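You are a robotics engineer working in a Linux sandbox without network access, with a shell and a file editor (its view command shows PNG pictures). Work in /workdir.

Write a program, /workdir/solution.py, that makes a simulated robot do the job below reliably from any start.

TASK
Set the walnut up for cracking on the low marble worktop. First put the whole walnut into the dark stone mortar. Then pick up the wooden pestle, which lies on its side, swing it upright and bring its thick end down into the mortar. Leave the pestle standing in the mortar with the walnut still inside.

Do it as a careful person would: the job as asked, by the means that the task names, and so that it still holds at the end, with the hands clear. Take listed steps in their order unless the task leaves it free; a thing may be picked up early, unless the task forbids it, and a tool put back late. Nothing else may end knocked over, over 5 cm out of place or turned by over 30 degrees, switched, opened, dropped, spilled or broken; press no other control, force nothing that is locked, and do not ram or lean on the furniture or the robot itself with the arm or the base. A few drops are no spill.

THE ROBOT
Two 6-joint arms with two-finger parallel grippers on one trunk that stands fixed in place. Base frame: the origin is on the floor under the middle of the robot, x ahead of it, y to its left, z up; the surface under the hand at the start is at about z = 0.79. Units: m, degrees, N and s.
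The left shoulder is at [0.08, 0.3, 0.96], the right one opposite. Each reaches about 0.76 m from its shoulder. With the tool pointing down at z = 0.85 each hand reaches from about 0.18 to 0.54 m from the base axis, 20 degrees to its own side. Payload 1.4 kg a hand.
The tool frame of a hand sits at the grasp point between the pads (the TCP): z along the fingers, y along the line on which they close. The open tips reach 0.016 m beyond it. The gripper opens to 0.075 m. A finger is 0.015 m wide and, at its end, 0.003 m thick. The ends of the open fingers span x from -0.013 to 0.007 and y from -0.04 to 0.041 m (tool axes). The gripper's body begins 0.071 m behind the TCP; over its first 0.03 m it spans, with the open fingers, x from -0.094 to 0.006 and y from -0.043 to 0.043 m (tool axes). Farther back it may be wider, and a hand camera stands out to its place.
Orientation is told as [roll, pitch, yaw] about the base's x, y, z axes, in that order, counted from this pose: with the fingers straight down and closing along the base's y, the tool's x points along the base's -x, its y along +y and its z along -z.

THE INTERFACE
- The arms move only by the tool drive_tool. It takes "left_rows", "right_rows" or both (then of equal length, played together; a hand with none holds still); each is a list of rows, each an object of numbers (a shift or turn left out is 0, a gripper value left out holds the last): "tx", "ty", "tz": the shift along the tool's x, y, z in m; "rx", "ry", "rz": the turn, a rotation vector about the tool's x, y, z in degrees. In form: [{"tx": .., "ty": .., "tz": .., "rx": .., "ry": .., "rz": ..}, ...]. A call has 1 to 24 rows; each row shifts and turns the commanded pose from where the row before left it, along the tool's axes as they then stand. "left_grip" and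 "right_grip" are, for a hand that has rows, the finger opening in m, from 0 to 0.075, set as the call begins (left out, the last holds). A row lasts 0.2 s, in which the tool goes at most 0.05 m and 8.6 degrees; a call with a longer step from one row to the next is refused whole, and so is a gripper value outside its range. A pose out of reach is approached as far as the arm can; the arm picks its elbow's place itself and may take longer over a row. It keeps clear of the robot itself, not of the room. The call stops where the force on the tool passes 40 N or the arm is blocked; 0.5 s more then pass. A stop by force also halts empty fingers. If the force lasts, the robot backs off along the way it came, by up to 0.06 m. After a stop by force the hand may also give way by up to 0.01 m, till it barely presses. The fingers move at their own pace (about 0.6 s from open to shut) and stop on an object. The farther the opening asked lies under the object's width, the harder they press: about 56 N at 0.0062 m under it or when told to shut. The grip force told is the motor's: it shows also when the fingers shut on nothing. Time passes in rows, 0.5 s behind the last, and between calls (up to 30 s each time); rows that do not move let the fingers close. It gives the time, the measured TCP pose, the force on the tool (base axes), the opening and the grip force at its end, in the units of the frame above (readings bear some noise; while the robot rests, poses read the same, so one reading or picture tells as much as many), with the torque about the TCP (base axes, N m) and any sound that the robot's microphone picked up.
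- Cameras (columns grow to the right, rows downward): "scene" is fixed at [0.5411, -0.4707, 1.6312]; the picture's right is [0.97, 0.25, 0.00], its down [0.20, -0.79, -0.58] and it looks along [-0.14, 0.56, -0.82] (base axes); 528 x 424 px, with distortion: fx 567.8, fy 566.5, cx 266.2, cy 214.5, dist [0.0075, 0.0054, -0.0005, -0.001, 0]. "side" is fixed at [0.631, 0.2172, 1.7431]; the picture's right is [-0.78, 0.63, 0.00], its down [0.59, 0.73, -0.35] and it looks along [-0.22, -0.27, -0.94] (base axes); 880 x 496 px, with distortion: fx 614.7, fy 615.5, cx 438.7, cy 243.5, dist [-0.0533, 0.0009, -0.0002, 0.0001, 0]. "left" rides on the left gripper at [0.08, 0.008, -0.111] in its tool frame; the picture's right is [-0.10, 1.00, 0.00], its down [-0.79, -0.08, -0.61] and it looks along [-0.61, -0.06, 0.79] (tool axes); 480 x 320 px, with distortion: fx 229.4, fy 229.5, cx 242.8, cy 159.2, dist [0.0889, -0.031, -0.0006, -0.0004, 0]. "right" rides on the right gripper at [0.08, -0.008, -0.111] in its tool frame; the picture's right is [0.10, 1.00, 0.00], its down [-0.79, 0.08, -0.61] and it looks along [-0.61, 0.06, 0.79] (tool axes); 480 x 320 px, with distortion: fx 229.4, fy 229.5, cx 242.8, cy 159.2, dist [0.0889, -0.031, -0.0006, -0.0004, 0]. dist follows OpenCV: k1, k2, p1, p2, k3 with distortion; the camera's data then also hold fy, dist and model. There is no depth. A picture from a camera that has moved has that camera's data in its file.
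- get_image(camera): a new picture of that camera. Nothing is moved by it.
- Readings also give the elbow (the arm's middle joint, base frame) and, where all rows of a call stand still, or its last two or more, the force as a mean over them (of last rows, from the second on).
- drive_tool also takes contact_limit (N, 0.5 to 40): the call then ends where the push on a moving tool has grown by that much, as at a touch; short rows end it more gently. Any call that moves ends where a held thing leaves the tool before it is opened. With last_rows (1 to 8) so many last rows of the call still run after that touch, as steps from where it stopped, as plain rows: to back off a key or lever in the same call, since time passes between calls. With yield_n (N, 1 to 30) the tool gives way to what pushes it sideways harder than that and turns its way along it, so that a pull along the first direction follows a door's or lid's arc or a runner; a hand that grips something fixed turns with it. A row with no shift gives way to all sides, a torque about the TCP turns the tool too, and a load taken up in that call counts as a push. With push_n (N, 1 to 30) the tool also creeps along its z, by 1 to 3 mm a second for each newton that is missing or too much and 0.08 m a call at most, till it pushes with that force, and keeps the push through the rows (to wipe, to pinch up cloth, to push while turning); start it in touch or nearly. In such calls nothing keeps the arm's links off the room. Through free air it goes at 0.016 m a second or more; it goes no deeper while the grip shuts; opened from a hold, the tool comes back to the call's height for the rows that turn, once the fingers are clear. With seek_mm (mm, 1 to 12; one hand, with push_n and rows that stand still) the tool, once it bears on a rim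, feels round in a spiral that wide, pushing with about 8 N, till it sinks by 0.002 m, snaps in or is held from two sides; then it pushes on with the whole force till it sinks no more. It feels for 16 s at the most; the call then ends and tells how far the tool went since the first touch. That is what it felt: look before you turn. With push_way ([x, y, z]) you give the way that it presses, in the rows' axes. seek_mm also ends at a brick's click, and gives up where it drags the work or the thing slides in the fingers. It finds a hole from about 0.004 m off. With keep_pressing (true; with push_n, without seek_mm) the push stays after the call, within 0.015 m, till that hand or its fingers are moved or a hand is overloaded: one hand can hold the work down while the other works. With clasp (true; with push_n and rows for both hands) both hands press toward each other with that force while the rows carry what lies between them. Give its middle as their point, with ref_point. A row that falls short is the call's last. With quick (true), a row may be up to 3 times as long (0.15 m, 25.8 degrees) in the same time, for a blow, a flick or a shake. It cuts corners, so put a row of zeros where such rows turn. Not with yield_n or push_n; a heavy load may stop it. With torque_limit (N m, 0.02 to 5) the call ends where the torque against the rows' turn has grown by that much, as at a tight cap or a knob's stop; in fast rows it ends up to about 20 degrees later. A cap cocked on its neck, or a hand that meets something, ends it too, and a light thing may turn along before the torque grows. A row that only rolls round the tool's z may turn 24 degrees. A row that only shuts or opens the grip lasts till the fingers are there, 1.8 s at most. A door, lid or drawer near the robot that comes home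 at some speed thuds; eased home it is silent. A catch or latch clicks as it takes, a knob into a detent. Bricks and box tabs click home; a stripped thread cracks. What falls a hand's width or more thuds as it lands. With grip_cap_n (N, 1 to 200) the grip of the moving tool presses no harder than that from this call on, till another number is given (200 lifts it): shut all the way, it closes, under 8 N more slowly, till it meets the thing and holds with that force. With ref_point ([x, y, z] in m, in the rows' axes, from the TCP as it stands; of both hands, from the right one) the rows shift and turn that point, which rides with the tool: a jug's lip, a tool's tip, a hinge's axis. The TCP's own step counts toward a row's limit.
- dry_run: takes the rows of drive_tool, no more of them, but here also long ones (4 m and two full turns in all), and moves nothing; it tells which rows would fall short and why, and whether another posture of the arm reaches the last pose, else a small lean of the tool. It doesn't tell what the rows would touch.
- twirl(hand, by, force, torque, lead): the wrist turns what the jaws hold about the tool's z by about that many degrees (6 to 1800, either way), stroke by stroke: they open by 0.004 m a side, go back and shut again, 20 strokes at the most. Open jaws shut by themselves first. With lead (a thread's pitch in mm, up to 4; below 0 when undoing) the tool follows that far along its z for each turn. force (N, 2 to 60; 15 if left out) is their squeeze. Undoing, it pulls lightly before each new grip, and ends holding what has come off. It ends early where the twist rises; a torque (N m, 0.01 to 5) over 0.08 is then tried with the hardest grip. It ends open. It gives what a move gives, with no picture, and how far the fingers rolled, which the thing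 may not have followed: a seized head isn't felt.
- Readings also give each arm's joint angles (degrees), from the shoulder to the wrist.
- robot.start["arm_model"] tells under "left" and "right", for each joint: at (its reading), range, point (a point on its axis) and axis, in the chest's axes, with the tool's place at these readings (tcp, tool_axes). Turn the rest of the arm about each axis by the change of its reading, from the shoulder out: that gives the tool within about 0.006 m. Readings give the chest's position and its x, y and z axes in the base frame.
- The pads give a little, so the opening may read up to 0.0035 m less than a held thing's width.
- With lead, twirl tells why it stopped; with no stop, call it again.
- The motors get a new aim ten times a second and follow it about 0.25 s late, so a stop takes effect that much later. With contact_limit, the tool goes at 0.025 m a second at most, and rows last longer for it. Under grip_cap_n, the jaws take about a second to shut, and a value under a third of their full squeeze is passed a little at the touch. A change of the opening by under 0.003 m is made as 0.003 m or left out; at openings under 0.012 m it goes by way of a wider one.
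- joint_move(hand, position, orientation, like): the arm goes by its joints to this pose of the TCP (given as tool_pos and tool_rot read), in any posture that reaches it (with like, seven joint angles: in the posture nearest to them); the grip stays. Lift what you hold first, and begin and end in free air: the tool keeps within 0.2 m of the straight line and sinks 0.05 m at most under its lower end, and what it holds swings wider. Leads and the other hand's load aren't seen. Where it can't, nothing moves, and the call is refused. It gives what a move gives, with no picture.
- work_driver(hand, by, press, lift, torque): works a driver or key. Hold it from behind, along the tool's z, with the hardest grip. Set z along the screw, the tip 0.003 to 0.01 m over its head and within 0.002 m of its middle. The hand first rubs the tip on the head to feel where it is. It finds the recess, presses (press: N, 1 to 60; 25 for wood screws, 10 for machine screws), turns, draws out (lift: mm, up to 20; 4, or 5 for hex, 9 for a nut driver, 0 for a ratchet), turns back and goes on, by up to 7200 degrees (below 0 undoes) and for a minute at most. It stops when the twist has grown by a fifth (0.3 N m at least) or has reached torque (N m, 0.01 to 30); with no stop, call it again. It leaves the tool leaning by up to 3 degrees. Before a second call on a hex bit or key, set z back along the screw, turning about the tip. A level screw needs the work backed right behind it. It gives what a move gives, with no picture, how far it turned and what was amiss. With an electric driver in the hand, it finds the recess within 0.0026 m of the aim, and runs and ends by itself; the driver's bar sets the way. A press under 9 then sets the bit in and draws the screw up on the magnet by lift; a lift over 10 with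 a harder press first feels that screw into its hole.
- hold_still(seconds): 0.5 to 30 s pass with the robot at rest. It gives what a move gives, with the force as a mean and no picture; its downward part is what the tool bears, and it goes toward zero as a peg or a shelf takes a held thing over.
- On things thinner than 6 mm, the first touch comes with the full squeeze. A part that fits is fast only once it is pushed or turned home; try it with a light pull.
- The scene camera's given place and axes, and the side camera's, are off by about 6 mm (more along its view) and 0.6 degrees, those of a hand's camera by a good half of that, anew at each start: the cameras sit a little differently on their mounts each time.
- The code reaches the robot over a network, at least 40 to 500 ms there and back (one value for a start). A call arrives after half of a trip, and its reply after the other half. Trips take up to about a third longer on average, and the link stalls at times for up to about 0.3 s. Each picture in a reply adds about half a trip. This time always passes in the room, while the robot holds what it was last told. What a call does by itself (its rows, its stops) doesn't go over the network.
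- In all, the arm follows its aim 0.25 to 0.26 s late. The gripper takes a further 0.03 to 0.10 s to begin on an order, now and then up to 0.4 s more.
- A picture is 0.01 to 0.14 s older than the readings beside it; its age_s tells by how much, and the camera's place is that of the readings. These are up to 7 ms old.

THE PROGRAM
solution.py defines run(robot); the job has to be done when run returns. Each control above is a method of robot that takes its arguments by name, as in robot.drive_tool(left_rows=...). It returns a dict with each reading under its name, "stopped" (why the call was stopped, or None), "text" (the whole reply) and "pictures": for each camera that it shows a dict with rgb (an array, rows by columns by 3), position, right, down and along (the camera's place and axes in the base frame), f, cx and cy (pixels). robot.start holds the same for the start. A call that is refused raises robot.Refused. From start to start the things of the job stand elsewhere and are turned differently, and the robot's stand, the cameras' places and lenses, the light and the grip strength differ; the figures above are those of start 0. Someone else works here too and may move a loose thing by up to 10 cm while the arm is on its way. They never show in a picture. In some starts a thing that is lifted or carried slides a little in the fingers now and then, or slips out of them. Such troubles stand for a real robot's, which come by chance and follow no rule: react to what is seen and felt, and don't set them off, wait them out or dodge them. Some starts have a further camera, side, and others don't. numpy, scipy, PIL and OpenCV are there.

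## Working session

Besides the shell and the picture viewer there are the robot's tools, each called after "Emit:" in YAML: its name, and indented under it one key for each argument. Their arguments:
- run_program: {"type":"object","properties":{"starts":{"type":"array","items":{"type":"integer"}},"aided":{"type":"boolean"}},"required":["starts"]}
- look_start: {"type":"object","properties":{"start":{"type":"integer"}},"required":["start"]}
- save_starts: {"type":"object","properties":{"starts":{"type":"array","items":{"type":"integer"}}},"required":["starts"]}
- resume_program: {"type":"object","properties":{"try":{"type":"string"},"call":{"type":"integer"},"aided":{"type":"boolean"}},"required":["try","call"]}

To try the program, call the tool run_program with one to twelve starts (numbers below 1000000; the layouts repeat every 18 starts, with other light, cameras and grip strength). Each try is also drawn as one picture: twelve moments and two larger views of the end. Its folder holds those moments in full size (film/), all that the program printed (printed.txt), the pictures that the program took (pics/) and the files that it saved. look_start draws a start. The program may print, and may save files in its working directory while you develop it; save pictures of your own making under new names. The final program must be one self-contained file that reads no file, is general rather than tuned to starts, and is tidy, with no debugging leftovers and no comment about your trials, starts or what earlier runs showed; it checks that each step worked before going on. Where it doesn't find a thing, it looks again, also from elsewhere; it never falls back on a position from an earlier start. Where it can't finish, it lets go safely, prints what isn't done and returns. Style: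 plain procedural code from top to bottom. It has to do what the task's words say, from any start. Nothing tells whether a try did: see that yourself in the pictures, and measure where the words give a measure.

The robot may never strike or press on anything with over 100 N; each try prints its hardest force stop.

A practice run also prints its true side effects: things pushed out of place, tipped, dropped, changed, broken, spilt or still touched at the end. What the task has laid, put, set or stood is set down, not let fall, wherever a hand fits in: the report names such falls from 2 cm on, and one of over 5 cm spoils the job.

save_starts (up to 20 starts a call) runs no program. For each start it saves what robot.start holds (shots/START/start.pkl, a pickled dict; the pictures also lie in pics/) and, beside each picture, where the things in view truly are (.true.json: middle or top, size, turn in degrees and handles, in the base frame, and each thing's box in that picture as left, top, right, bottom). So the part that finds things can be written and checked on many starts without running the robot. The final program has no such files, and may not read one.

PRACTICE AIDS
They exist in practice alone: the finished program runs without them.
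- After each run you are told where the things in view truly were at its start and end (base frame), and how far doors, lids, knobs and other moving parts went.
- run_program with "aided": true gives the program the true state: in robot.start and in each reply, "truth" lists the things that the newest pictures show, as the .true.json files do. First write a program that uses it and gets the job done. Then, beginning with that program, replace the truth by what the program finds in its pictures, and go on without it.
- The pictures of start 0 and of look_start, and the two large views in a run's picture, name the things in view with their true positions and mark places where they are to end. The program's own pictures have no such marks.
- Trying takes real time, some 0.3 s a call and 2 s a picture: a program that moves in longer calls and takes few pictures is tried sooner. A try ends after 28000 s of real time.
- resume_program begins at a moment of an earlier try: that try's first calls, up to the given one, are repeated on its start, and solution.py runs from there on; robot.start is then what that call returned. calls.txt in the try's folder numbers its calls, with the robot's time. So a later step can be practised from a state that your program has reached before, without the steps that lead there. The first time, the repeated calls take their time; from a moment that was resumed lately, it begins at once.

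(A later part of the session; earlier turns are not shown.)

```bash
cd /workdir; sed -n 66,150p src/b_vision.py; cat src/c_plan.py
```

```text
    """A picture with its camera's data and maps of what is brown, dark or bare marble."""
    view = SimpleNamespace(
        camera=camera, rgb=np.asarray(picture["rgb"], np.float32), position=np.array(picture["position"], float),
        axes=np.array([picture["right"], picture["down"], picture["along"]], float),
        f=picture["f"], fy=picture.get("fy", picture["f"]), cx=picture["cx"], cy=picture["cy"],
        dist=np.r_[picture.get("dist", []), np.zeros(5)][:5], pivot=None, mortar=None)
    if camera in HANDS:
        view.pivot, axes = tool_pose(job, camera)
        view.position += axes @ job.camera_shift[camera]
    hide_robot(job, view)

    # The marble is grey: its colour gives the white balance and the level of light.
    smooth = cv2.GaussianBlur(view.rgb, (0, 0), 1.0)
    pixels, depth = project(view, np.stack([GRID_X, GRID_Y, np.full_like(GRID_X, TOP)], -1))
    worktop = (GRID_X > 0.39) & (GRID_X < 0.95) & (GRID_Y < 0.42) & (depth > 0.02) & (sample(view.free, pixels) > 0.99)
    columns, rows = np.round(pixels[worktop]).astype(int).T
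    colours = smooth[rows, columns] if len(rows) > 50 else smooth.reshape(-1, 3)[::7]
    marble = np.median(colours[colours.sum(1) >= np.percentile(colours.sum(1), 40)], axis=0) + 1e-3
    red, green, blue = np.moveaxis(smooth / marble, -1, 0)
    view.balanced = cv2.GaussianBlur(view.rgb, (0, 0), 0.7) / marble
    view.light = (red + green + blue) / 3
    redness = (red - green) / (3 * view.light + 0.12)
    warmth = (red - blue) / (3 * view.light + 0.12)
    view.red = np.clip((redness - 0.10) / 0.04, 0, 1)
    view.brown = np.clip((redness - 0.042) / 0.03, 0, 1) * np.clip((warmth - 0.08) / 0.05, 0, 1)
    view.dark = np.clip((0.56 - view.light) / 0.2, 0, 1) * (1 - view.brown)
    view.marble = np.clip((0.11 - np.abs(warmth)) / 0.05, 0, 1) * np.clip((view.light - 0.22) / 0.12, 0, 1)
    if camera not in HANDS:
        job.bare |= from_above(view, view.marble * view.free, 0.0) > 0.7
    return view


def look(job, camera):
    return make_view(job, camera, job.robot.get_image(camera=camera)["pictures"][camera])


def silhouette(view, thing):
    mask = np.zeros(view.free.shape, np.uint8)
    pixels, depth = project(view, surface_rings(thing, 24))
    for k in range(len(pixels) - 1):
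        if depth[k:k + 2].min() > 0.01:
            fill_hull(mask, pixels[k:k + 2])
    return mask


def covered(view, things, margin=1):
    """The pixels that these things cover, widened by a square of so many pixels."""
    mask = sum((silhouette(view, thing) for thing in things), np.zeros(view.free.shape, np.uint8))
    return cv2.dilate(mask, np.ones((margin, margin), np.uint8)) > 0


def outline_points(view, thing):
    """Points of a thing's surface that make its outline in the picture, with the outward normals there."""
    rings = surface_rings(thing, 72 if thing.name == "mortar" else 36)
    pixels, depth = project(view, rings)
    if depth.min() < 0.015:
        keep = depth.min(1) > 0.015
        rings, pixels = rings[keep], pixels[keep]
    if len(rings) < 2:
        return np.zeros((0, 3)), np.zeros((0, 2)), np.zeros((0, 2))
    flat = pixels.reshape(-1, 2)
    zoom = 480 / np.ptp(flat, axis=0).max()
    corner = flat.min(0) - 4 / zoom
    canvas = np.zeros((492, 492), np.uint8)
    for k in range(len(pixels) - 1):
        fill_hull(canvas, (pixels[k:k + 2] - corner) * zoom)
    contour = max(cv2.findContours(canvas, cv2.RETR_EXTERNAL, cv2.CHAIN_APPROX_NONE)[0], key=len)[:, 0] / zoom + corner
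    tangent = unit(np.roll(contour, -8, 0) - np.roll(contour, 8, 0))
    step = max(1, len(contour) // 140)
    contour, normals = contour[::step], np.c_[-tangent[::step, 1], tangent[::step, 0]]
    return rings.reshape(-1, 3)[cKDTree(flat).query(contour)[1]], contour, normals


def find_edges(view, name, contour, normals, reach, free):
    """Along each normal, the offset of the best edge from the thing's colour to its background."""
    offsets = np.linspace(-reach - 1, reach + 1, int(min(4 * reach + 5, 61)))
    spots = contour[:, None] + offsets[:, None] * normals[:, None]
    red, green, blue = np.moveaxis(view.balanced, -1, 0)
    features = {"mortar": [(green + blue) / 2], "walnut": [blue - 0.6 * red],
                "pestle": [blue - 0.6 * red - 0.12 * view.brown, 0.6 * (blue - red) - 0.06 * view.brown]}[name]
    across = max(1.0, offsets[1] - offsets[0]) * normals[:, None]
    rise = np.max([sample(feature, spots + across, np.nan) - sample(feature, spots - across, np.nan) for feature in features], 0)
    inner = sample(view.brown, spots - 2.5 * across)
    rise = rise * (1 - inner if name == "mortar" else 0.25 + 0.75 * inner)
    usable = np.isfinite(rise) & (sample(free, spots + 2 * across) > 0.99) & (sample(free, spots - 2 * across) > 0.99)


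# ---------------------------------------------------------------- choosing poses

NO_GRASP = (-np.inf, None, None)


def room_around(job, points, ignore=(), worktop=True):
    """Distance from points to the worktop, its surroundings and the things on it."""
    x, y, z = np.moveaxis(points, -1, 0)
    room = np.minimum(np.maximum(0.41 - y, z - TOP - 0.13), np.minimum(0.95 - x, np.maximum(x - 0.13, z - 1.0)))
    if worktop:
        room = np.minimum(room, z - TOP)
    for name, thing in job.things.items():
        if name in ignore:
            continue
        if name == "mortar":
            room = np.minimum(room, mortar_distance(thing, points))
        elif name == "pestle":
            room = np.minimum(room, pestle_distance(thing, points))
        else:
            room = np.minimum(room, np.linalg.norm(points - thing.middle, axis=-1) - MIDDLE["walnut"])
    return room


def hand_room(job, hand, pos, axes, gap, ignore=(), tips_may_touch=False):
    """The least room that the hand and its arm have in each of these poses."""
    points, radii = hand_balls(hand, gap)
    placed = pos[..., None, :] + points @ np.swapaxes(axes, -1, -2)
    room = room_around(job, placed, ignore, worktop=False) - radii
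    above = placed[..., 2] - TOP - radii
    room = np.minimum(room, np.where(tips_may_touch & (points[:, 2] > -0.035), 1.0, above)).min(-1)
    _, _, links, link_radii = forward(job.arms[hand], inverse(job.arms[hand], pos, axes)[0])
    room = np.minimum(room, (room_around(job, links[..., 7:, :], ignore) - link_radii[7:]).min(-1))
    idle, idle_radii = robot_balls(job, other(hand))
    mine = np.concatenate([links, placed[..., ::3, :]], -2)
    apart = cKDTree(idle).query(mine)
    return np.minimum(room, (apart[0] - idle_radii[apart[1]] - np.r_[link_radii, radii[::3]]).min(-1) - 0.015)


def in_sight(job, pos, axes, point):
    """Whether the hand's camera sees a point past the mortar, in each of these poses."""
    if "mortar" not in job.things:
        return np.ones(pos.shape[:-1], bool)
    line = np.linspace(pos + axes @ EYE, point, 25)
    return mortar_distance(job.things["mortar"], line).min(0) > 0.012


def spare_reach(job, hand, pos, axes):
    return inverse(job.arms[hand], pos, axes)[1]


def bearing(job, hand, point):
    x, y = (point - job.arms[hand].base)[:2]
    return np.degrees(np.arctan2(y, x))


def raised(job, hand, pos, axes, height):
    """Poses lifted by the shoulder alone, which keeps them within reach."""
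    joints = inverse(job.arms[hand], pos, axes)[0]
    joints[..., 1] -= np.degrees(height / np.linalg.norm(pos - job.arms[hand].base, axis=-1))
    return forward(job.arms[hand], joints)[:2]


def plan_view(job, hand, point, distance, slant=(0, 90)):
    """A pose above the mortar's height from which the hand's camera sees this point.

    Its view is so many degrees off the vertical as slant says, or as near to that as the arm gets.
    """
    rolls, sides = ((0, -60, 60, -108, 108), (0, -0.3, 0.3, -0.55, 0.55)) if slant[1] < 45 else ((0,), (0,))
    distances = distance + np.array([0, 0.03, 0.06, 0.1, 0.15])
    swing, pitch, far, roll, side = combinations((-30, -15, 0, 15, 30), range(0, 71, 5), distances, rolls, sides)
    axes = aim(bearing(job, hand, point) + swing, pitch, roll)
    ray = np.einsum("nij,nj->ni", axes, unit(np.c_[np.full_like(side, -0.38), side, np.full_like(side, 0.92)]))
    pos = point - far[:, None] * ray - axes @ EYE
    cost = pitch + np.abs(swing) + np.abs(roll) / 2 + 20 * np.abs(side) + 300 * far
    cost += 200 * (point[2] < TOP + 0.02) * ~in_sight(job, pos, axes, point)
    off_vertical = np.degrees(np.arccos(-ray[:, 2]))
    cost += 12 * np.abs(off_vertical - np.clip(off_vertical, *slant))
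    good = (spare_reach(job, hand, pos, axes) > 6) & (pos[:, 2] > RIM + 0.03)
    pos, axes, cost = pos[good], axes[good], cost[good]
    good = hand_room(job, hand, pos, axes, OPEN) > (0.06 if other(hand) in job.loads else 0.025)
    if not good.any():
        raise Trouble("the %s hand finds no place to look from" % hand)
    best = np.where(good, cost, np.inf).argmin()
    return pos[best], axes[best]


def grasp_position(point, axes):
    """Where the tool goes to take this point of a thing between its pads, the tips clear of the worktop."""
    tips = np.array(finger_section(0.015, 0.05, 1) + finger_section(0.015, 0.05, -1))
    pos = point - axes @ PAD
    lowest = pos[..., 2] + (tips @ np.swapaxes(axes, -1, -2))[..., 2].min(-1)
    short = np.maximum(point[..., 2] - 0.0125 - lowest, 0) * (point[..., 2] < TOP + 0.04)
    return pos - (short / np.maximum(-axes[..., 2, 2], 0.5))[..., None] * axes[..., 2]


def approach_way(axes):
    """The way along which the open hand backs off from a grasp: rearwards and up, between its fingers' planes."""
    return unit(UP - axes[..., 1] * axes[..., 2:, 1] - axes[..., 2])


def rate_grasps(job, hand, name, points, axes):
    """Score grasps by their reach and their room on the way in; those that are not possible get minus infinity."""
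    pos = grasp_position(points, axes)
    spare, room, seen = np.inf, np.inf, 0.0
    for back in (0.0, 0.025, 0.05):
        there = pos + back * approach_way(axes)
        seen += in_sight(job, there, axes, points) / 3
        spare = np.minimum(spare, spare_reach(job, hand, there, axes))
        room = np.minimum(room, hand_room(job, hand, there, axes, OPENING[name], ignore=(name,), tips_may_touch=True))
    score = np.minimum(spare, 12) / 12 + np.minimum(room, 0.025) / 0.012 + seen - 1
    return np.where((spare > 3) & (room > 0.004), score, -np.inf)


def plan_walnut_grasp(job, hand):
    """The best grasp of the walnut, as (score, place on the walnut, tool axes)."""
    walnut = job.things["walnut"]
    swing, pitch, roll = combinations(range(-90, 91, 15), range(0, 61, 5), range(-90, 91, 15))
    axes = aim(bearing(job, hand, walnut.middle) + swing, pitch, roll)
    axes = axes[(np.abs(axes[:, 2, 1]) < 0.14) & (axes[:, 2, 0] < 0.3)]
    score = rate_grasps(job, hand, "walnut", walnut.middle, axes)
    twist = np.abs(inverse(job.arms[hand], walnut.middle, axes)[0][:, 4:]).sum(-1)
    score -= 2.0 * (1 + axes[:, 2, 2]) + 3 * np.abs(axes[:, 2, 1]) + twist / 300 + 0.2 * np.abs(axes[:, :, 1] @ walnut.axis)
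    return score.max(), MIDDLE["walnut"], axes[score.argmax()]


def plan_walnut_release(job, hand, grip):
    """How the walnut, held at grip in the tool, gets deepest into the mortar.

    Gives the cost of that way (the lower the better), and the tool's place over the rim, its place at the end and its axes.
    """
    mortar = job.things["mortar"]
    azimuth = bearing(job, hand, mortar.middle)
    pitch, ahead, height = combinations(range(15, 86, 5), np.arange(-0.025, 0.021, 0.005), np.arange(FLOOR + 0.02, RIM + 0.025, 0.004))
    axes = aim(azimuth, pitch)
    walnut = np.c_[np.tile(mortar.middle[:2], (len(pitch), 1)), height] + ahead[:, None] * heading(azimuth)
    pos, way = walnut - axes @ grip, approach_way(axes)
    over = pos + way * ((RIM + 0.04 - height) / way[:, 2])[:, None]
    room = hand_room(job, hand, pos, axes, 0.042)
    spare = np.minimum(spare_reach(job, hand, pos, axes), spare_reach(job, hand, over, axes))
    good = (mortar_distance(mortar, walnut) > 0.021) & (spare > 3) & (room > 0.0065)
    cost = np.where(good, height - 0.7 * np.minimum(room, 0.014) + 0.2 * np.abs(ahead) + 0.0015 * np.maximum(12 - spare, 0), np.inf)
    best = cost.argmin()
    DBG[:] = [float(x) for x in (height[best].round(3), pitch[best], ahead[best].round(3), room[best].round(3), spare[best].round())]  #dev
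    return cost[best], over[best], pos[best], axes[best]


def holding(load, foot, axis, fingers):
    """Tool poses that hold a load with its lower end at foot and along axis, the fingers pointing as near as may be."""
    ahead = unit(UP - load.axis * load.axis[2])
    own = np.stack([load.axis, ahead, np.cross(load.axis, ahead)], -1)
    fingers = unit(fingers - axis * (fingers * axis).sum(-1, keepdims=True))
    axis = np.broadcast_to(axis, fingers.shape)
    axes = np.stack([axis, fingers, np.cross(axis, fingers)], -1) @ own.T
    return foot - axes @ along_axis(load, 0.0), axes


def pestle_in_hand(place, tilt):
    """The pestle in tool axes, held at this place with the fingers tilted towards its thin end."""
    axis = leaning(90.0 - tilt, heading(180.0))
    return thing_at("pestle", PAD - (place - MIDDLE["pestle"]) * axis, axis)


def stand_pose(job, load, azimuth, side, stage):
    """The tool's pose at a stage of the pestle's way in, the fingers towards azimuth and the foot towards side."""
    offset, height, lean = stage
    foot = np.r_[job.things["mortar"].middle[:2], FLOOR + height] + offset * heading(side)
    return holding(load, foot, leaning(lean, heading(side)), heading(azimuth))


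def plan_stand(job, hand, load, avoid=np.zeros(3)):
    """How best to stand the held pestle in the mortar, its foot away from avoid: (score, azimuth, side)."""
    towards = bearing(job, hand, job.things["mortar"].middle)
    swing, side = combinations(range(-60, 61, 15), range(-180, 180, 30))
    poses = [stand_pose(job, load, towards + swing, towards + side, stage) for stage in (OVER, AT_WALL, DOWN, LEANED)]
    pos, axes = poses[-1]
    spare, room = np.inf, np.inf
    for pos, axes in poses + [(pos + 0.06 * approach_way(axes), axes)]:
        spare = np.minimum(spare, spare_reach(job, hand, pos, axes))
        room = np.minimum(room, hand_room(job, hand, pos, axes, 0.05, ignore=("pestle", "walnut")))
    score = np.minimum(spare, 20) / 16 + np.minimum(room, 0.025) / 0.012 - np.abs(swing) / 150 - heading(towards + side) @ avoid
    score = np.where((spare > 3) & (room > 0.004), score + 0.2 * np.abs(heading(side - swing)[:, 1]), -np.inf)
    best = score.argmax()
    DBG[:] = [float(x) for x in (swing[best], side[best], spare[best].round(), room[best].round(3))]  #dev
    return score[best], towards + swing[best], towards + side[best]


def pestle_grasps(job, hand, places):
    """The possible grasps of the pestle, the best first, as (score, place on the pestle, tool axes)."""
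    pestle = job.things["pestle"]
    if pestle.axis[2] > 0.4:
        place, tilt, swing = combinations(places, range(-30, 31, 10), range(-60, 61, 20))
        fingers = heading(bearing(job, hand, pestle.middle) + swing)
        axes = np.array([holding(pestle_in_hand(*hold), pestle.middle, pestle.axis, way)[1] for *hold, way in zip(place, tilt, fingers)])
    else:
        place, flip, tilt = combinations(places, (0, 180), range(-10, 51, 5))
        axes = aim(np.degrees(np.arctan2(pestle.axis[1], pestle.axis[0])) + flip, tilt)
    score = rate_grasps(job, hand, "pestle", along_axis(pestle, place), axes) - np.abs(tilt) / 60
    return [(score[k], place[k], axes[k]) for k in np.argsort(-score) if score[k] > -np.inf]


def plan_fetch(job, hand):
    """The best grasp for merely moving the pestle, near its middle if that can be had."""
    for places in ((0.09, 0.1, 0.115), (0.07, 0.14, 0.16), (0.05, 0.175)):
        grasps = pestle_grasps(job, hand, places)
        if grasps:
            return grasps[0]
    return NO_GRASP


def plan_pestle_grasp(job, hand):
    """The grasp from which the pestle is best stood in the mortar, as (score, place on the pestle, tool axes)."""
    pestle, best = job.things["pestle"], NO_GRASP
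    for score, place, axes in pestle_grasps(job, hand, (0.14, 0.16) if pestle.in_mortar else (WAIST, 0.14))[:16]:
        load = in_tool(pestle, grasp_position(along_axis(pestle, place), axes), axes)
        score += plan_stand(job, hand, load)[0] - 15 * (place - WAIST)
        if score > best[0]:
            best = (score, place, axes)
    return best


def plan_rest(job, hand, load, taker):
    """The tool's pose for laying its load on bare worktop, where the taker can grasp it from straight above."""
    x, y, yaw = combinations(np.arange(0.42, 0.59, 0.02), np.arange(-0.22, 0.35, 0.02), range(-180, 180, 15))
    place = WAIST if load.name == "pestle" else MIDDLE["walnut"]
    point = np.c_[x, y, np.full_like(x, TOP + 0.0155)]
    axis = unit(heading(yaw) - 0.03 * UP)
    line = point[:, None] + (np.linspace(0, 2 * MIDDLE[load.name], 8) - place)[:, None] * axis[:, None]
    pos, axes = holding(load, line[:, 0], axis, -UP)
    good = (line[..., 0].min(1) > 0.40) & (room_around(job, line, worktop=False).min(1) > 0.05)
    good &= (spare_reach(job, hand, pos, axes) > 3) & (spare_reach(job, taker, point, aim(yaw, 20)) > 3)
    point, yaw, line, pos, axes = point[good], yaw[good], line[good], pos[good], axes[good]
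    bare = cv2.blur(job.bare.astype(np.float32), (21, 21))
    cells = (line[..., 1::-1] - [GRID_Y[0, 0], GRID_X[0, 0]]) / CELL
    again = np.max([rate_grasps(job, taker, load.name, point, aim(yaw, tilt)) - (tilt + 5) / 20 for tilt in (-5, 3, 20)], 0)
    here, here_axes = tool_pose(job, hand)
    score = rate_grasps(job, hand, load.name, pos + axes @ PAD + 0.012 * UP, axes) + again + 2 * sample(bare, cells).min(1)
    score -= 2 * np.linalg.norm(pos - here, axis=-1) + 0.3 * (1 - axes[:, :, 1] @ here_axes[:, 1])
    if not np.isfinite(score).any():
        raise Trouble("there is no free place for the %s" % load.name)
    best = score.argmax()
    DBG[:] = [point[best].round(2).tolist(), float(yaw[best]), again[best].round(2), sample(bare, cells).min(1)[best].round(2)]  #dev
    return pos[best], axes[best]
DBG = []  #dev
```

```bash
cd /workdir; cat src/d_move.py; sed -n 1,230p src/e_steps.py
```

```text
# ---------------------------------------------------------------- moving

def rows_through(pos, axes, poses, step, swing):
    """Rows that lead the tool from a pose through the given poses."""
    rows = []
    for next_pos, next_axes in poses:
        rotation = Rotation.from_matrix(axes.T @ next_axes).as_rotvec(degrees=True)
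        count = int(max(1, np.ceil(np.linalg.norm(next_pos - pos) / step), np.ceil(np.linalg.norm(rotation) / swing)))
        for _ in range(count):
            values = np.r_[axes.T @ (next_pos - pos) / count, rotation / count]
            rows.append(dict(zip(("tx", "ty", "tz", "rx", "ry", "rz"), map(float, values))))
            axes = axes @ Rotation.from_rotvec(rotation / count, degrees=True).as_matrix()
        pos = next_pos
    return rows


def drive(job, hand, rows, **options):
    """Play rows with one hand, and check that nothing stopped it and that it still has its load."""
    for first in range(0, len(rows), 24):
        job.reading = job.robot.drive_tool(**{hand + "_rows": rows[first:first + 24]}, **options)
        TRACE(job, hand, rows[first:first + 24], options)  #dev
        stopped = job.reading["stopped"]
        if stopped and hand in job.loads:
            job.reading = job.robot.drive_tool(**{hand + "_rows": [{}] * 6, hand + "_grip": 0.0}, grip_cap_n=GRIP)
            TRACE(job, hand, [], {})  #dev
        if hand in job.loads and finger_gap(job, hand) < 0.012:
            raise Trouble("the %s slipped out of the %s hand" % (job.loads.pop(hand).name, hand))
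        if stopped:
            raise Trouble("the %s hand was stopped (%s)" % (hand, stopped))


def move(job, hand, pos, axes, step=0.01):
    """Move the tool straight to a pose."""
    drive(job, hand, rows_through(*tool_pose(job, hand), [(pos, axes)], step, 4.0))


def settle(job, hand, pos, axes, within):
    """Make up for what the soft joints have left undone of a move in free air."""
    for _ in range(2):
        here, here_axes = tool_pose(job, hand)
        if np.linalg.norm(here - pos) > within or Rotation.from_matrix(here_axes.T @ axes).magnitude() > 0.05:
            move(job, hand, pos, axes)


def press_down(job, hand, rows, shift=np.zeros(3)):
    """Sink until the load bears lightly on something, and slide it by shift meanwhile."""
    pos, axes = tool_pose(job, hand)
    slide = rows_through(pos, axes, [(pos + shift, axes)], 0.0015, 1.0)
    drive(job, hand, slide + [{}] * (rows - len(slide)), push_n=3, push_way=list(map(float, axes.T @ -UP)))


def set_fingers(job, hand, gap, force=200):
    drive(job, hand, [{}] * 4, **{hand + "_grip": float(np.clip(gap, 0, OPEN))}, grip_cap_n=force)


def path_room(job, hand, joints):
    """At each point of a path, the room that the hand, its arm and its load have, and their height over the worktop."""
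    pos, axes, _, _ = forward(job.arms[hand], joints)
    room = hand_room(job, hand, pos, axes, finger_gap(job, hand))
    points, radii = hand_balls(hand, finger_gap(job, hand))
    if hand in job.loads:
        load = job.loads[hand]
        line = along_axis(load, np.linspace(0.015, 2 * MIDDLE[load.name] - 0.015, 9))
        room = np.minimum(room, (room_around(job, pos[:, None] + line @ np.swapaxes(axes, 1, 2)) - 0.018).min(-1))
        points, radii = np.vstack([points, line]), np.r_[radii, np.full(len(line), 0.018)]
    return room, pos[:, 2] + (axes[:, 2] @ points.T - radii).min(-1) - TOP


def travel(job, hand, pos, axes):
    """Go to a pose by way of the joints, over whatever stands between."""
    arm = job.arms[hand]
    here, here_axes = tool_pose(job, hand)
    start, goal = inverse(arm, here, here_axes)[0], inverse(arm, pos, axes)[0]
    start[1:] = np.clip(start[1:], arm.ranges[:, 0] + 2, arm.ranges[:, 1] - 2)
    end_room, end_height = path_room(job, hand, np.array([start, goal]))
    options = []
    for lifts in sorted(itertools.product((0, 4, 9, 16, 26), repeat=2), key=sum):
        corners = [start, start - [0, lifts[0], 0, 0, 0, 0], goal - [0, lifts[1], 0, 0, 0, 0], goal]
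        path = [start]
        for a, b in zip(corners[:-1], corners[1:]):
            count = 4 * int(np.ceil(np.max(np.abs(b - a) / [3, 3, 4, 5, 5, 6])))
            path += [a + (b - a) * (k + 1) / count for k in range(count)]
        places, turns, _, _ = forward(arm, np.array(path))
        room, height = path_room(job, hand, np.array(path))
        away = np.linalg.norm(places[:, None] - [here, pos], axis=-1)
        tight = np.max(np.minimum((end_room + 0.15 * away).min(1), 0.03) - 0.004 - room)
        low = np.max(np.minimum((end_height + 0.4 * away).min(1), RIM + 0.015 - TOP) - 0.01 - height)
        options.append((max(tight, 0) + 0.2 * max(low, 0), tight, list(zip(places[4::4], turns[4::4]))))
        if options[-1][0] == 0:
            break
    _, tight, poses = min(options, key=lambda option: option[0])
    NOTE("  travel", len(options), round(tight, 3), end_room.round(3))  #dev
    if tight > 0.02:
        raise Trouble("there is no free way for the %s hand" % hand)
    drive(job, hand, rows_through(here, here_axes, poses, 0.045, 8.0))
    settle(job, hand, pos, axes, within=0.012)


def park(job, hand):
    """Take a hand out of the way and out of the cameras' view of the work."""
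    pos, axes = job.homes[hand]
    if np.linalg.norm(tool_pose(job, hand)[0] - pos) > 0.1:
        travel(job, hand, *raised(job, hand, pos, axes, 0.06))


# ---------------------------------------------------------------- finding the things

def fixed_views(job):
    return [look(job, camera) for camera in job.robot.start["pictures"] if camera not in HANDS]


def find_on_worktop(job, views, name, cover, least):
    """Find a resting thing in several views, but not where close looks have missed it twice.

    The thing keeps where each camera saw it.
    """
    allowed, fits = name == "mortar" or job.misses[name] < 2, {}
    for view in views:
        as_seen = [fit_resting(view, thing, 0.025) for thing in cover if not thing.in_mortar]
        fits[view.camera] = find_in_view(view, name, allowed, cover + as_seen)
    fits = {camera: fit for camera, fit in fits.items() if fit is not None and certainty(fit) > least}
    for camera, fit in fits.items(): SHOW(camera, fit)  #dev
    if not fits:
        return None
    best = max(fits.values(), key=certainty)
    fits = {camera: fit for camera, fit in fits.items() if np.linalg.norm(fit.middle - best.middle) < 0.04}
    x, y, _ = np.average([fit.middle for fit in fits.values()], 0, [certainty(fit) for fit in fits.values()])
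    thing = resting(name, x, y, np.degrees(np.arctan2(best.axis[1], best.axis[0])))
    thing.sightings = fits
    return thing


def walnut_in_mortar(place):
    walnut = thing_at("walnut", np.r_[place[:2], FLOOR + REST_HEIGHT["walnut"]], heading(0.0))
    walnut.in_mortar = True
    return walnut


def find_thing(job, views, name, least):
    """Find a thing on the worktop or in the mortar."""
    if name == "mortar":
        return find_on_worktop(job, views, name, [], least)
    mortar = job.things["mortar"]
    if name == "pestle":
        lying = find_on_worktop(job, views, name, [mortar], least)
        for view in views if lying else ():
            fit = lying.sightings.get(view.camera)
            if fit and fit.seen > 0.75 and not (covered(view, [fit]) & covered(view, [mortar], 21)).any():
                return lying
        return find_pestle_in_mortar(aligned(views, mortar), mortar, 0.35 if "pestle" in job.put_in else 0.55) or lying
    cover = [job.things["pestle"]] if "pestle" in job.things else []
    inside = [find_walnut_in_mortar(view, mortar, cover) for view in aligned(views, mortar)]
    inside = [walnut for walnut in inside if walnut is not None]
    for walnut in inside: NOTE("inside", (walnut.middle - mortar.middle).round(3), round(walnut.quality, 2), round(walnut.seen, 2))  #dev
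    if not inside:
        return find_on_worktop(job, views, name, [mortar] + cover, least)
    return walnut_in_mortar(np.average([fit.middle for fit in inside], 0, [fit.seen for fit in inside]))


def held_things(job):
    return [in_room(load, *tool_pose(job, hand)) for hand, load in job.loads.items()]


def look_from(job, hand, point, slant):
    """Bring a hand's camera to look at a point, and note where it shows the mortar; gives no view if it can't get there."""
    try:
        travel(job, hand, *plan_view(job, hand, point, 0.3, slant))
    except Trouble as trouble:
        print("Cannot look from there: %s." % trouble)
        return []
    view = look(job, hand)
    if "mortar" in job.things:
        view.mortar = find_in_view(view, "mortar", around(job.things["mortar"].middle, 0.06), held_things(job))
        SHOW("from hand", view.mortar)  #dev
    return [view]


def look_across_mortar(job, hand):
    """A view from the side of what stands in the mortar or hangs over it."""
    return look_from(job, hand, np.r_[job.things["mortar"].middle[:2], RIM], (55, 75))


def locate(job, views, name):
    """Find a thing in these views, or else from other places, one after another."""
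    places = [(np.array([x, y, TOP]), (0, 90)) for x, y in LOOKOUTS]
    if name != "mortar":
        places.insert(0, (np.r_[job.things["mortar"].middle[:2], FLOOR], (0, 28)))
    thing = find_thing(job, views, name, 0.3)
    while thing is None and places:
        point, slant = places.pop(0)
        hand = other(*job.loads) if job.loads else "left" if point[1] > 0 else "right"
        thing = find_thing(job, look_from(job, hand, point, slant) + fixed_views(job), name, 0.25)
        park(job, hand)
    if thing is None and name == "walnut" and name in job.put_in:
        print("The walnut was let go inside the mortar and shows nowhere else, so the wall hides it.")
        thing = walnut_in_mortar(job.things["mortar"].middle)
    if thing is None:
        raise Lost("the %s is not to be found" % name)
    job.things[name] = thing
    SHOW("located %s" % thing.in_mortar, thing)  #dev


def inspect(job, hand, name, distance):
    """Correct a thing's place by the hand's camera from nearby; tells whether it is still there.

    What is in the mortar is corrected along with the mortar.
    """
    if job.things[name].in_mortar:
        name = "mortar"
    thing = job.things[name]
    point, slant = (thing.middle + 0.05 * UP, (0, 65)) if name == "mortar" else (thing.middle, (0, 90))
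    travel(job, hand, *plan_view(job, hand, point, distance, slant))
    fit = find_in_view(look(job, hand), name, around(thing.middle, 0.14))
    SHOW("close", fit)  #dev
    if fit is None or np.linalg.norm(fit.middle - thing.middle) > 0.04:
        job.misses[name] += around(thing.middle, 0.025)
        return False
    if name == "mortar":
        shift, thing.sightings[hand] = (fit.middle - thing.middle) * [1, 1, 0], fit
        for moved in [thing] + [inside for inside in job.things.values() if inside.in_mortar]:
            moved.middle = moved.middle + shift
    else:
        job.things[name] = fit
    return True


def mortar_in_place(job, views):
    """Whether the views that show the mortar show it where they last did."""
    sightings, verdicts = job.things["mortar"].sightings, []
    for view in views:
        if view.camera in sightings:
            fit = fit_resting(view, sightings[view.camera], 0.01, held_things(job))
            SHOW("still? %s %.3f" % (view.camera, np.linalg.norm(fit.middle - sightings[view.camera].middle)), fit)  #dev
            if fit.seen > (0.25 if view.camera in HANDS else 0.4):
                verdicts.append(fit.quality > 0.5 and np.linalg.norm(fit.middle - sightings[view.camera].middle) < 0.012)
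    return any(verdicts) or not verdicts


# ---------------------------------------------------------------- taking and laying down

def turn_of(thing):
    """The turn about the vertical that a grasp has to follow."""
    return turn(UP, np.degrees(np.arctan2(thing.axis[1], thing.axis[0])) if thing.name == "pestle" else 0.0)


def follow(job, hand, name, first):
    """Correct a lying thing's place by the hand's camera on the way to it; tells whether it is still there."""
    before = job.things[name]
    if not in_sight(job, *tool_pose(job, hand), before.middle):
        return True
    view = look(job, hand)
    fit = fit_resting(view, before, 0.012)
    if name == "pestle" and not first:      # from so near its ends may not show, and the fit may slide along it
        spread = turn_of(before) @ np.diag([0.0007, 0.02, 0.002])
        steady = fit_outline([view], before, spread, np.diag([0.5, 0.5, 10]), 0.008, pivot=view.pivot)
        NOTE("loose %.2f steady %.2f" % (fit.quality, steady.quality))  #dev
        if fit.quality < steady.quality + 0.15 or np.linalg.norm(fit.middle - before.middle) > 0.015:
            fit = steady
    SHOW("follow", fit)  #dev
    there = fit.filled > 0.55 and np.linalg.norm(fit.middle - before.middle) < 0.025
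    if there and fit.quality > 0.45:
        job.things[name] = fit
    return there


def see_load(job, hand):
    """Find by the hand's camera how its load lies between the fingers."""
    pos, axes = tool_pose(job, hand)
    load, view = job.loads[hand], look(job, hand)
    if load.name == "walnut":
        fit = fit_outline([view], in_room(load, pos, axes), axes @ np.diag([0.006, 0.001, 0.006]), np.diag([20, 20, 20]), 0.01)
        fit.axis = axes @ load.axis
    else:
        guesses = [thing_at(load.name, PAD + swing @ (load.middle - PAD), swing @ load.axis)
                   for swing in (turn([0, 1, 0], degrees) for degrees in (0, 4, -4, -15, -30))]
        fits = [fit_outline([view], in_room(guess, pos, axes), axes @ np.diag([0.004, 0.001, 0.003]), axes @ np.diag([0.01, 5, 1]), 0.008)
                for guess in guesses]
        fit = max(fits, key=lambda fit: fit.quality - 0.012 * angle_between(fit.axis, axes @ load.axis))
        NOTE([(round(f.quality, 2), round(angle_between(f.axis, axes @ load.axis))) for f in fits])  #dev
    SHOW("held", fit)  #dev
    if fit.quality > 0.55 and fit.filled > 0.55:
        job.loads[hand] = in_tool(fit, pos, axes)
    NOTE("load", load.middle.round(4), load.axis.round(3), "->", job.loads[hand].middle.round(4), job.loads[hand].axis.round(3))  #dev


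def back_off(job, hand):
    """Draw the open fingers away from what lies between them."""
    pos, axes = tool_pose(job, hand)
    move(job, hand, pos + 0.065 * approach_way(axes), axes)


def take(job, hand, name, grasp):
    """Bring the open fingers round a thing, looking on the way, then grip it and lift it."""
    score, place, axes = grasp
    if score == -np.inf:
        raise Trouble("the %s hand cannot get at the %s" % (hand, name))
    lying = not job.things[name].in_mortar
    found_again = job.misses[name][around(job.things[name].middle, CELL)].any()
    own_axes = turn_of(job.things[name]).T @ axes
    set_fingers(job, hand, OPENING[name] if lying else OPEN)
    for stage, back in enumerate((0.05, 0.022, 0.0, 0.0)):
        axes = turn_of(job.things[name]) @ own_axes
        pos = grasp_position(along_axis(job.things[name], place), axes) + back * approach_way(axes)
        if stage == 0:
            travel(job, hand, pos, axes)
            if not mortar_in_place(job, fixed_views(job)):
                raise Trouble("the mortar has been moved")
        elif np.linalg.norm(tool_pose(job, hand)[0] - pos) > 0.006:
            move(job, hand, pos, axes, 0.008)
        else:
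            continue
        if lying and not follow(job, hand, name, stage == 0) and not found_again:
            job.misses[name] += around(job.things[name].middle, 0.025)
            back_off(job, hand)
            raise Trouble("the %s is no longer where it was seen" % name)
    NOTE("target", grasp_position(along_axis(job.things[name], place), axes).round(4), tool_pose(job, hand)[0])  #dev

    set_fingers(job, hand, 0, GRIP)
    if not 0.016 < finger_gap(job, hand) < 0.04:
        set_fingers(job, hand, OPENING[name])
        back_off(job, hand)
        raise Trouble("the %s hand missed the %s" % (hand, name))
    pos, axes = tool_pose(job, hand)
    load = in_tool(job.things.pop(name), pos, axes)
    job.put_in.discard(name)
    axis = load.axis if name == "pestle" else np.cross(axes[2], [0, -1, 0])
    job.loads[hand] = thing_at(name, load.middle * [1, 0, 1], axis * [1, 0, 1])
    move(job, hand, *raised(job, hand, pos, axes, 0.05))
    see_load(job, hand)


def let_go(job, hand):
    """Open the fingers, first by a little so that the load comes to rest, and back away from it."""
```

```bash
cd /workdir; sed -n 230,460p src/e_steps.py; cat dev/dbg.py; cat dev/t23.py; cat dev/t24.py; cat dev/t14.py
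```

```text
    """Open the fingers, first by a little so that the load comes to rest, and back away from it."""
    load = job.loads.pop(hand)
    job.things[load.name] = in_room(load, *tool_pose(job, hand))
    set_fingers(job, hand, finger_gap(job, hand) + 0.008)
    set_fingers(job, hand, OPENING[load.name])
    back_off(job, hand)


def lay_down(job, hand, taker):
    """Lay the hand's load on a free part of the worktop."""
    pos, axes = plan_rest(job, hand, job.loads[hand], taker)
    NOTE("rest", DBG, pos.round(4))  #dev
    travel(job, hand, pos + 0.03 * UP, axes)
    press_down(job, hand, 18)
    PEEK(job, "laid")  #dev
    if abs(tool_pose(job, hand)[0][2] - pos[2]) > 0.018:
        raise Trouble("the %s did not come down on the worktop" % job.loads[hand].name)
    let_go(job, hand)


# ---------------------------------------------------------------- the job

def put_walnut_in(job):
    """Take the walnut, lower it into the mortar as far as the hand fits, and let it go."""
    hand = min(HANDS, key=lambda h: min(plan_walnut_release(job, h, PAD)[0], 1.0) - 0.02 * plan_walnut_grasp(job, h)[0])
    if not inspect(job, hand, "walnut", 0.26):
        raise Trouble("the walnut is no longer where it was seen")
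    take(job, hand, "walnut", plan_walnut_grasp(job, hand))
    for attempt in range(4):
        if attempt:
            locate(job, fixed_views(job), "mortar")
        if not inspect(job, hand, "mortar", 0.22 + 0.06 * attempt) and attempt < 3:
            continue
        see_load(job, hand)
        cost, over, pos, axes = plan_walnut_release(job, hand, job.loads[hand].middle)
        NOTE("release", cost, DBG, pos.round(4))  #dev
        if cost == np.inf:
            raise Trouble("the %s hand cannot reach into the mortar" % hand)
        travel(job, hand, over, axes)
        if not mortar_in_place(job, [look(job, hand)] + fixed_views(job)):
            continue
        for share in (0.6, 0.25, 0.0):
            move(job, hand, pos + share * (over - pos), axes, 0.007)
        PEEK(job, "at release")  #dev
        if tool_pose(job, hand)[0][2] < pos[2] + 0.018:
            break
        move(job, hand, over, axes)
    else:
        raise Trouble("the walnut does not get into the mortar")
    del job.loads[hand]
    set_fingers(job, hand, finger_gap(job, hand) + 0.01)
    job.put_in.add("walnut")
    move(job, hand, over + 0.015 * UP, axes)


def sight_pestle(job, hand, views):
    """Correct the held pestle's pose by how the cameras show it over the mortar."""
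    pos, axes = tool_pose(job, hand)
    expected = in_room(job.loads[hand], pos, axes)
    views = aligned(views, job.things["mortar"])
    for view in views:
        view.free = np.maximum(view.free, cv2.dilate((view.brown > 0.8).astype(np.float32), np.ones((9, 9), np.uint8)))
    fits = [fit_outline(views, thing_at("pestle", expected.middle - sag * UP, expected.axis),
                        np.diag([0.012, 0.012, 0.004 * len(views)]), np.diag([4, 4, 0.01]), 0.025)
            for sag in SAGS[:2 * len(views) - 1]]
    for fit in fits: SHOW("sighted", fit)  #dev
    fit = max(fits, key=lambda fit: fit.quality * fit.seen ** 0.5, default=None)
    if fit is not None and fit.quality > 0.4 and fit.seen > 0.3:
        RELATE(job, expected, fit)  #dev
        job.loads[hand] = in_tool(fit, pos, axes)


def foot_of(job, hand):
    return along_axis(in_room(job.loads[hand], *tool_pose(job, hand)), 0.0)


def lower_pestle(job, hand, azimuth, side):
    """Lower the thick end along the mortar's wall and edge the walnut aside; gives its height over the floor."""
    for stage in (ENTERED, AT_WALL):
        move(job, hand, *stand_pose(job, job.loads[hand], azimuth, side, stage), 0.008)
    press_down(job, hand, 20)
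    PEEK(job, "first touch %s" % (foot_of(job, hand) - np.r_[job.things["mortar"].middle[:2], FLOOR]).round(3))  #dev
    for _ in range(3):
        if foot_of(job, hand)[2] < FLOOR + 0.006:
            break
        press_down(job, hand, 12, -0.005 * heading(side))
        PEEK(job, "slid %s" % (foot_of(job, hand) - np.r_[job.things["mortar"].middle[:2], FLOOR]).round(3))  #dev
    return foot_of(job, hand)[2] - FLOOR


def stand_pestle(job, hand):
    """Swing the held pestle upright, bring it down in the mortar beside the walnut, and lean it on the rim."""
    avoid = np.clip(60 * (job.things["walnut"].middle - job.things["mortar"].middle), -1.5, 1.5) * [1, 1, 0]
    for _ in range(5):
        score, azimuth, side = plan_stand(job, hand, job.loads[hand], avoid)
        NOTE("stand", round(score, 2), DBG, avoid.round(2))  #dev
        if score == -np.inf:
            raise Trouble("the pestle cannot be stood in the mortar as it is held")
        travel(job, hand, *stand_pose(job, job.loads[hand], azimuth, side, OVER))
        views = fixed_views(job)
        if not mortar_in_place(job, views):
            locate(job, views, "mortar")
            continue
        sight_pestle(job, hand, look_across_mortar(job, other(hand)) + views)
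        settle(job, hand, *stand_pose(job, job.loads[hand], azimuth, side, OVER), within=0.012)
        if lower_pestle(job, hand, azimuth, side) < 0.013:
            break
        pos, axes = tool_pose(job, hand)
        move(job, hand, pos + 0.1 * UP, axes)
        avoid = 1.5 * heading(side)
    else:
        raise Trouble("the pestle does not reach the mortar's floor")

    pos, axes = tool_pose(job, hand)
    foot = foot_of(job, hand)
    lean = Rotation.align_vectors([leaning(LEANED[2] - 2, heading(side))], [axes @ job.loads[hand].axis])[0].as_matrix()
    move(job, hand, foot + lean @ (pos - foot) + 0.008 * UP, lean @ axes, 0.005)
    PEEK(job, "leaned")  #dev
    let_go(job, hand)
    PEEK(job, "let go")  #dev


def put_pestle_in(job):
    """Take the pestle and stand it in the mortar; where it lies awkwardly for that, lay it down better first."""
    reach = {hand: plan_fetch(job, hand)[0] for hand in HANDS}
    stander = max(HANDS, key=lambda h: plan_stand(job, h, pestle_in_hand(WAIST, 0))[0] + max(reach[h], -3))
    hand = stander if reach[stander] > -np.inf else other(stander)
    for wanted in (5.5, 4.5, -np.inf):
        if not inspect(job, hand, "pestle", 0.27):
            raise Trouble("the pestle is no longer where it was seen")
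        grasp = plan_pestle_grasp(job, hand)
        NOTE("grasp", grasp[:2], grasp[2] is not None and angle_between(grasp[2][:, 2], -UP))  #dev
        if hand == stander and grasp[0] >= (3.0 if job.things["pestle"].axis[2] > 0.4 else wanted):
            break
        take(job, hand, "pestle", plan_fetch(job, hand))
        lay_down(job, hand, stander)
        if hand != stander:
            return
    take(job, hand, "pestle", grasp)
    stand_pestle(job, hand)
    job.put_in.add("pestle")


def take_pestle_out(job):
    """Lay the pestle back on the worktop, to make way for the walnut."""
    hand = max(HANDS, key=lambda h: plan_fetch(job, h)[0])
    if not inspect(job, hand, "pestle", 0.27):
        raise Trouble("the pestle is no longer where it was seen")
    take(job, hand, "pestle", plan_fetch(job, hand))
    lay_down(job, hand, hand)


def clear_hands(job):
    """Set down whatever is still held, open the fingers and take both hands out of the way."""
    for hand in HANDS:
        if hand in job.loads:
            lay_down(job, hand, hand)
        if finger_gap(job, hand) < 0.012:
            set_fingers(job, hand, 0.05)
            back_off(job, hand)
        park(job, hand)


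def next_step(job):
    """See how things stand and give the step that comes next; None when the job is done."""
    views = fixed_views(job)
    TELL("survey")  #dev
    locate(job, views, "mortar")
    if "pestle" not in job.put_in:
        locate(job, views, "pestle")
    if "pestle" in job.put_in or job.things["pestle"].in_mortar:
        hand = "left" if job.things["mortar"].middle[1] > 0.1 else "right"
        views += look_across_mortar(job, hand)
        park(job, hand)
        locate(job, views, "pestle")
    pestle, walnut = job.things["pestle"], job.things.get("walnut")
    if pestle.in_mortar and walnut is not None and walnut.in_mortar:
        job.things["walnut"] = find_thing(job, views, "walnut", 0.5) or walnut      # the pestle may hide it
    else:
        locate(job, views, "walnut")
    if not pestle.in_mortar or angle_between(pestle.axis, UP) > 40:
        job.put_in.discard("pestle")
    if not job.things["walnut"].in_mortar:
        return take_pestle_out if pestle.in_mortar else put_walnut_in
    return None if "pestle" in job.put_in else put_pestle_in


def give_up(job):
    """Leave the hands empty and clear, and say what is not done."""
    try:
        clear_hands(job)
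    except (Trouble, job.robot.Refused) as trouble:
        print("Setting down where the hand is, for %s." % trouble)
        for hand in list(job.loads):
            with contextlib.suppress(Trouble, job.robot.Refused):
                for _ in range(3):
                    press_down(job, hand, 24)
                let_go(job, hand)
    if "walnut" in job.things and job.things["walnut"].in_mortar:
        print("Not done: the walnut is in the mortar, but the pestle has not been seen standing in it.")
    else:
        print("Not done: the walnut has not been seen in the mortar, and the pestle has not been stood beside it.")


def run(robot):
    job = SimpleNamespace(robot=robot, reading=robot.start, things={}, loads={}, put_in=set(),
                          bare=np.zeros(GRID_X.shape, bool), misses={name: np.zeros(GRID_X.shape) for name in PROFILES},
                          camera_shift={hand: np.zeros(3) for hand in HANDS},
                          arms={hand: arm_geometry(robot.start, hand) for hand in HANDS})
    job.homes = {hand: tool_pose(job, hand) for hand in HANDS}
    for hand in HANDS:
        job.camera_shift[hand] = calibrate_camera(job, make_view(job, hand, robot.start["pictures"][hand]))

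    for _ in range(12):
        try:
            clear_hands(job)
            step = next_step(job)
            if step is None:
                print("The walnut is in the mortar and the pestle stands in it.")
                return
            step(job)
        except Lost as trouble:
            print("Giving up: %s." % trouble)
            break
        except (Trouble, robot.Refused) as trouble:
            print("Trying again: %s." % trouble)
            NOTE("TROUBLE", trouble)  #dev
    give_up(job)
import pickle
NM={'mortar':'stone mortar','walnut':'walnut','pestle':'pestle'}
LOG=[]; CALLS=[0]; TRUTH={}; LINES=[]
def NOTE(*a): LINES.append(' '.join(str(x) for x in a).replace('np.float64',''))
def _truth(r):
    tr=r.get('truth',[]); tr=tr.get('things',[]) if isinstance(tr,dict) else tr
    for t in tr: TRUTH[t['name']]=t
def TRACE(job,hand,rows,options):
    r=job.reading; CALLS[0]+=1
    NOTE('    c%d t%.0f %s n%d %s -> %s %s gap %.4f F%s %s'%(CALLS[0],r['t'],hand[0],len(rows),{k:np.round(v,3).tolist() for k,v in options.items()} or '',r[hand+'_tool_pos'],r[hand+'_tool_rot'],r[hand+'_finger_gap'],r[hand+'_ft_force'],r['stopped'] or ''),
      *[l[:160] for l in r['text'].split('\n') if 'reach' in l or 'sound' in l or 'heard' in l or 'push' in l])
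def look(job,camera):
    r=job.robot.get_image(camera=camera); CALLS[0]+=1
    _truth(r)
    LOG.append(dict(camera=camera,picture=r['pictures'][camera],reading={k:v for k,v in job.reading.items() if k not in('pictures','text')},shift=dict(job.camera_shift),truth=dict(TRUTH),things={k:(v.middle,v.axis) for k,v in job.things.items() if v is not None}))
    return make_view(job,camera,r['pictures'][camera])
def SHOW(label,fit):
    if fit is None: NOTE(label,'none #%d'%(len(LOG)-1)); return
    t=TRUTH.get(NM[fit.name]); 
    NOTE(label,'#%d'%(len(LOG)-1),fit.name,fit.middle.round(4),fit.axis.round(2),'q %.2f seen %.2f fill %.2f apart %.2f strain %.1f'%(fit.quality,fit.seen,fit.filled,fit.apart,fit.strain) if hasattr(fit,'strain') else 'q %.2f'%fit.quality, '' if t is None else 'vs truth %s'%((fit.middle-t['centre'])*1e3).round(0))
    if LOG: LOG[-1].setdefault('fits',[]).append((fit.name,fit.middle,fit.axis))
def TELL(label):
    NOTE('TRUE',label,'#%d'%(len(LOG)-1),*['%s %s y%s t%s z%s |'%(n,t['centre'],t.get('yaw'),t.get('tilt'),t.get('foot_top_z')) for n in NM for t in [TRUTH.get(NM[n])] if t])
def SAVE():
    pickle.dump(LOG,open('log.pkl','wb')); open('trace.txt','w').write('\n'.join(LINES)+'\n')
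def PEEK(job,label):
    if TRUTH: look(job,'scene'); TELL(label)
    else: NOTE(label)
def RELATE(job,expected,seen):
    m=np.r_[job.things['mortar'].middle[:2],TOP+0.058]
    if TRUTH:
        t=np.array(TRUTH['pestle']['centre'])-TRUTH['stone mortar']['centre']
        NOTE('  relative error: kin',((expected.middle-m-t)*1e3).round(),'seen',((seen.middle-m-t)*1e3).round(),'tilt kin %.1f seen %.1f true %s'%(angle_between(expected.axis,UP),angle_between(seen.axis,UP),TRUTH['pestle']['tilt']))
    else: NOTE('  seen-kin',((seen.middle-expected.middle)*1e3).round(),'tilt kin %.1f seen %.1f'%(angle_between(expected.axis,UP),angle_between(seen.axis,UP)))
_run=run
def run(robot):
    try: _run(robot)
    finally: SAVE()
if 'noside' in FLAGS:
    def fixed_views(job): return [look(job,'scene')]
if 'drop' in FLAGS:
    _drive=drive; DROP={}
    def drive(job,hand,rows,**options):
        if not DROP:
            rng=np.random.default_rng(int(abs(job.robot.start['pictures']['scene']['position'][0])*1e5)); DROP['rng']=rng
            DROP['walnut']=int(rng.integers(1,30)) if 'dropw' in FLAGS else -1
            DROP['pestle']=int(rng.integers(1,21) if rng.random()<.3 else rng.integers(24,62)) if 'dropp' in FLAGS else -1
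            NOTE('DROP plan',DROP['walnut'],DROP['pestle'])
        if hand in job.loads and not options and DROP[job.loads[hand].name]>0:
            n=job.loads[hand].name; k=DROP[n]; DROP[n]-=len(rows)
            if k<=len(rows):
                _drive(job,hand,rows[:k]); DROP[n]=-1
                for g in (0.075,0.0):
                    job.reading=job.robot.drive_tool(**{hand+'_rows':[{}]*6,hand+'_grip':g})
                NOTE('TROUBLE DROPPED',n,job.reading[hand+'_tool_pos'],job.reading[hand+'_tool_rot'],job.reading[hand+'_finger_gap'])
                return _drive(job,hand,[{}])
        _drive(job,hand,rows,**options)
import sys,glob,re,os; sys.path.insert(0,'dev')
from vlog import *
from multiprocessing import Pool
def feats(v,true,tag):
    DEBUG_FITS.clear(); find_in_view(v,'mortar'); out=[]
    for g in DEBUG_FITS:
        m=(silhouette(v,g)*v.free)>0
        if m.sum()<20: continue
        r,gr,b=np.moveaxis(cv2.GaussianBlur(v.balanced,(0,0),1.5),-1,0)
        green=np.clip(((gr-b)/(3*v.light+.12)-.05)/.03,0,1)*(gr>r)
        out.append((tag,np.linalg.norm(g.middle[:2]-true[:2])<.035,g.quality,g.seen,float(g.filled),g.apart,float(np.clip((.85-v.light[m])/.15,0,1).mean()),float(green[m].mean()),float(np.median(v.light[m])),g.middle[0],g.middle[1]))
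    return out
def one(run):
    out=[]
    if isinstance(run,int):
        s,T=load(run); job=mkjob(s)
        for c in('scene','side'): out+=feats(make_view(job,c,s['pictures'][c]),np.array(T['stone mortar']['centre']),'%d %s'%(run,c))
        return out
    V=views(run); txt=open(run+'/trace.txt').read()
    ks=list(map(int,re.findall(r'TRUE survey #(\d+)',txt))); true=np.array(re.search(r'located False #\d+ mortar \[([^\]]*)\]',txt).group(1).split(),float)
    for k in {ks[0],ks[-1]}:
        for j in ([k] if V[k][0]['camera']=='scene' else [k-1,k]):
            e,job=V[j]; out+=feats(make_view(job,e['camera'],e['picture']),true,'%s #%d %s'%(run[5:],j,e['camera']))
    return out
if __name__=='__main__':
    runs=sorted(r[:-8] for r in glob.glob('runs/01[35678]*/log.pkl'))+[int(d) for d in os.listdir('shots')]
    R=sum(Pool(2).map(one,runs),[]); pickle.dump(R,open('dev/mort.pkl','wb'))
import pickle,numpy as np
R=pickle.load(open('dev/mort.pkl','rb')); T=[r for r in R if r[1] and r[2]>.45]; F=[r for r in R if not r[1] and r[2]>.45 and r[3]>.3 and r[4]>.6 and r[5]>.45]
print(len(T),len(F),'q seen fill apart dark green light')
for n,S in(('true',T),('false',F)):
    print(n); print(np.percentile([r[2:9] for r in S],[0,1,5,50,95,100],axis=0).round(2))
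c=lambda r:r[2]*r[4]**2*r[5]*r[3]**.5
for r in sorted(F,key=c)[::-1][:14]: print(r[0],np.round(r[2:],2),round(c(r),2))
print(); 
for r in sorted(T,key=c)[:10]: print(r[0],np.round(r[2:],2),round(c(r),2))
import sys,glob,re; sys.path.insert(0,'dev')
from vlog import *
for f in ('c_plan','d_move','e_steps'): exec(open('src/%s.py'%f).read())
def SHOW(*a): pass
def NOTE(*a): pass
import tfind; tfind.SHOW=SHOW
from multiprocessing import Pool
def one(run):
    V=views(run); out=[]; seen=set()
    for k in map(int,re.findall(r'TRUE survey #(\d+)',open(run+'/trace.txt').read())):
        e,job=V[k]; T=e['truth']; key=str([np.round(T[n]['centre'],2) for n in('pestle','walnut') if n in T])
        if key in seen or 'pestle' not in T: continue
        seen.add(key)
        ks=[k] if e['camera']=='scene' else [k-1,k]
        for use in ([ks[:1],ks] if len(ks)>1 else [ks]):
            job.things={}
            vs=[make_view(job,V[j][0]['camera'],V[j][0]['picture']) for j in use]; res=[]
            for n in('mortar','pestle','walnut'):
                t=find_thing(job,vs,n,.3)
                if t is None:
                    res.append('-')
                    if n=='mortar': break
                    continue
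                job.things[n]=t; d=np.linalg.norm(t.middle-T[NM[n]]['centre']) if NM[n] in T else 9
                res.append('ok' if d<.035 else 'BAD%.2f'%d)
            out.append((run[5:],use,res,T['pestle']['centre'][2]>.85,'walnut' in T and T['walnut']['centre'][2]>.825))
    return out
if __name__=='__main__':
    runs=sorted(r[:-8] for p in sys.argv[1:] for r in glob.glob('runs/%s/log.pkl'%p))
    R=sum(Pool(4).map(one,runs),[])
    from collections import Counter
    print(Counter((len(r[1]),r[3],r[4],tuple(x[:3] for x in r[2])) for r in R))
    for r in R:
        if any('BAD' in x for x in r[2]) or '-' in r[2][:2]: print(r)
```

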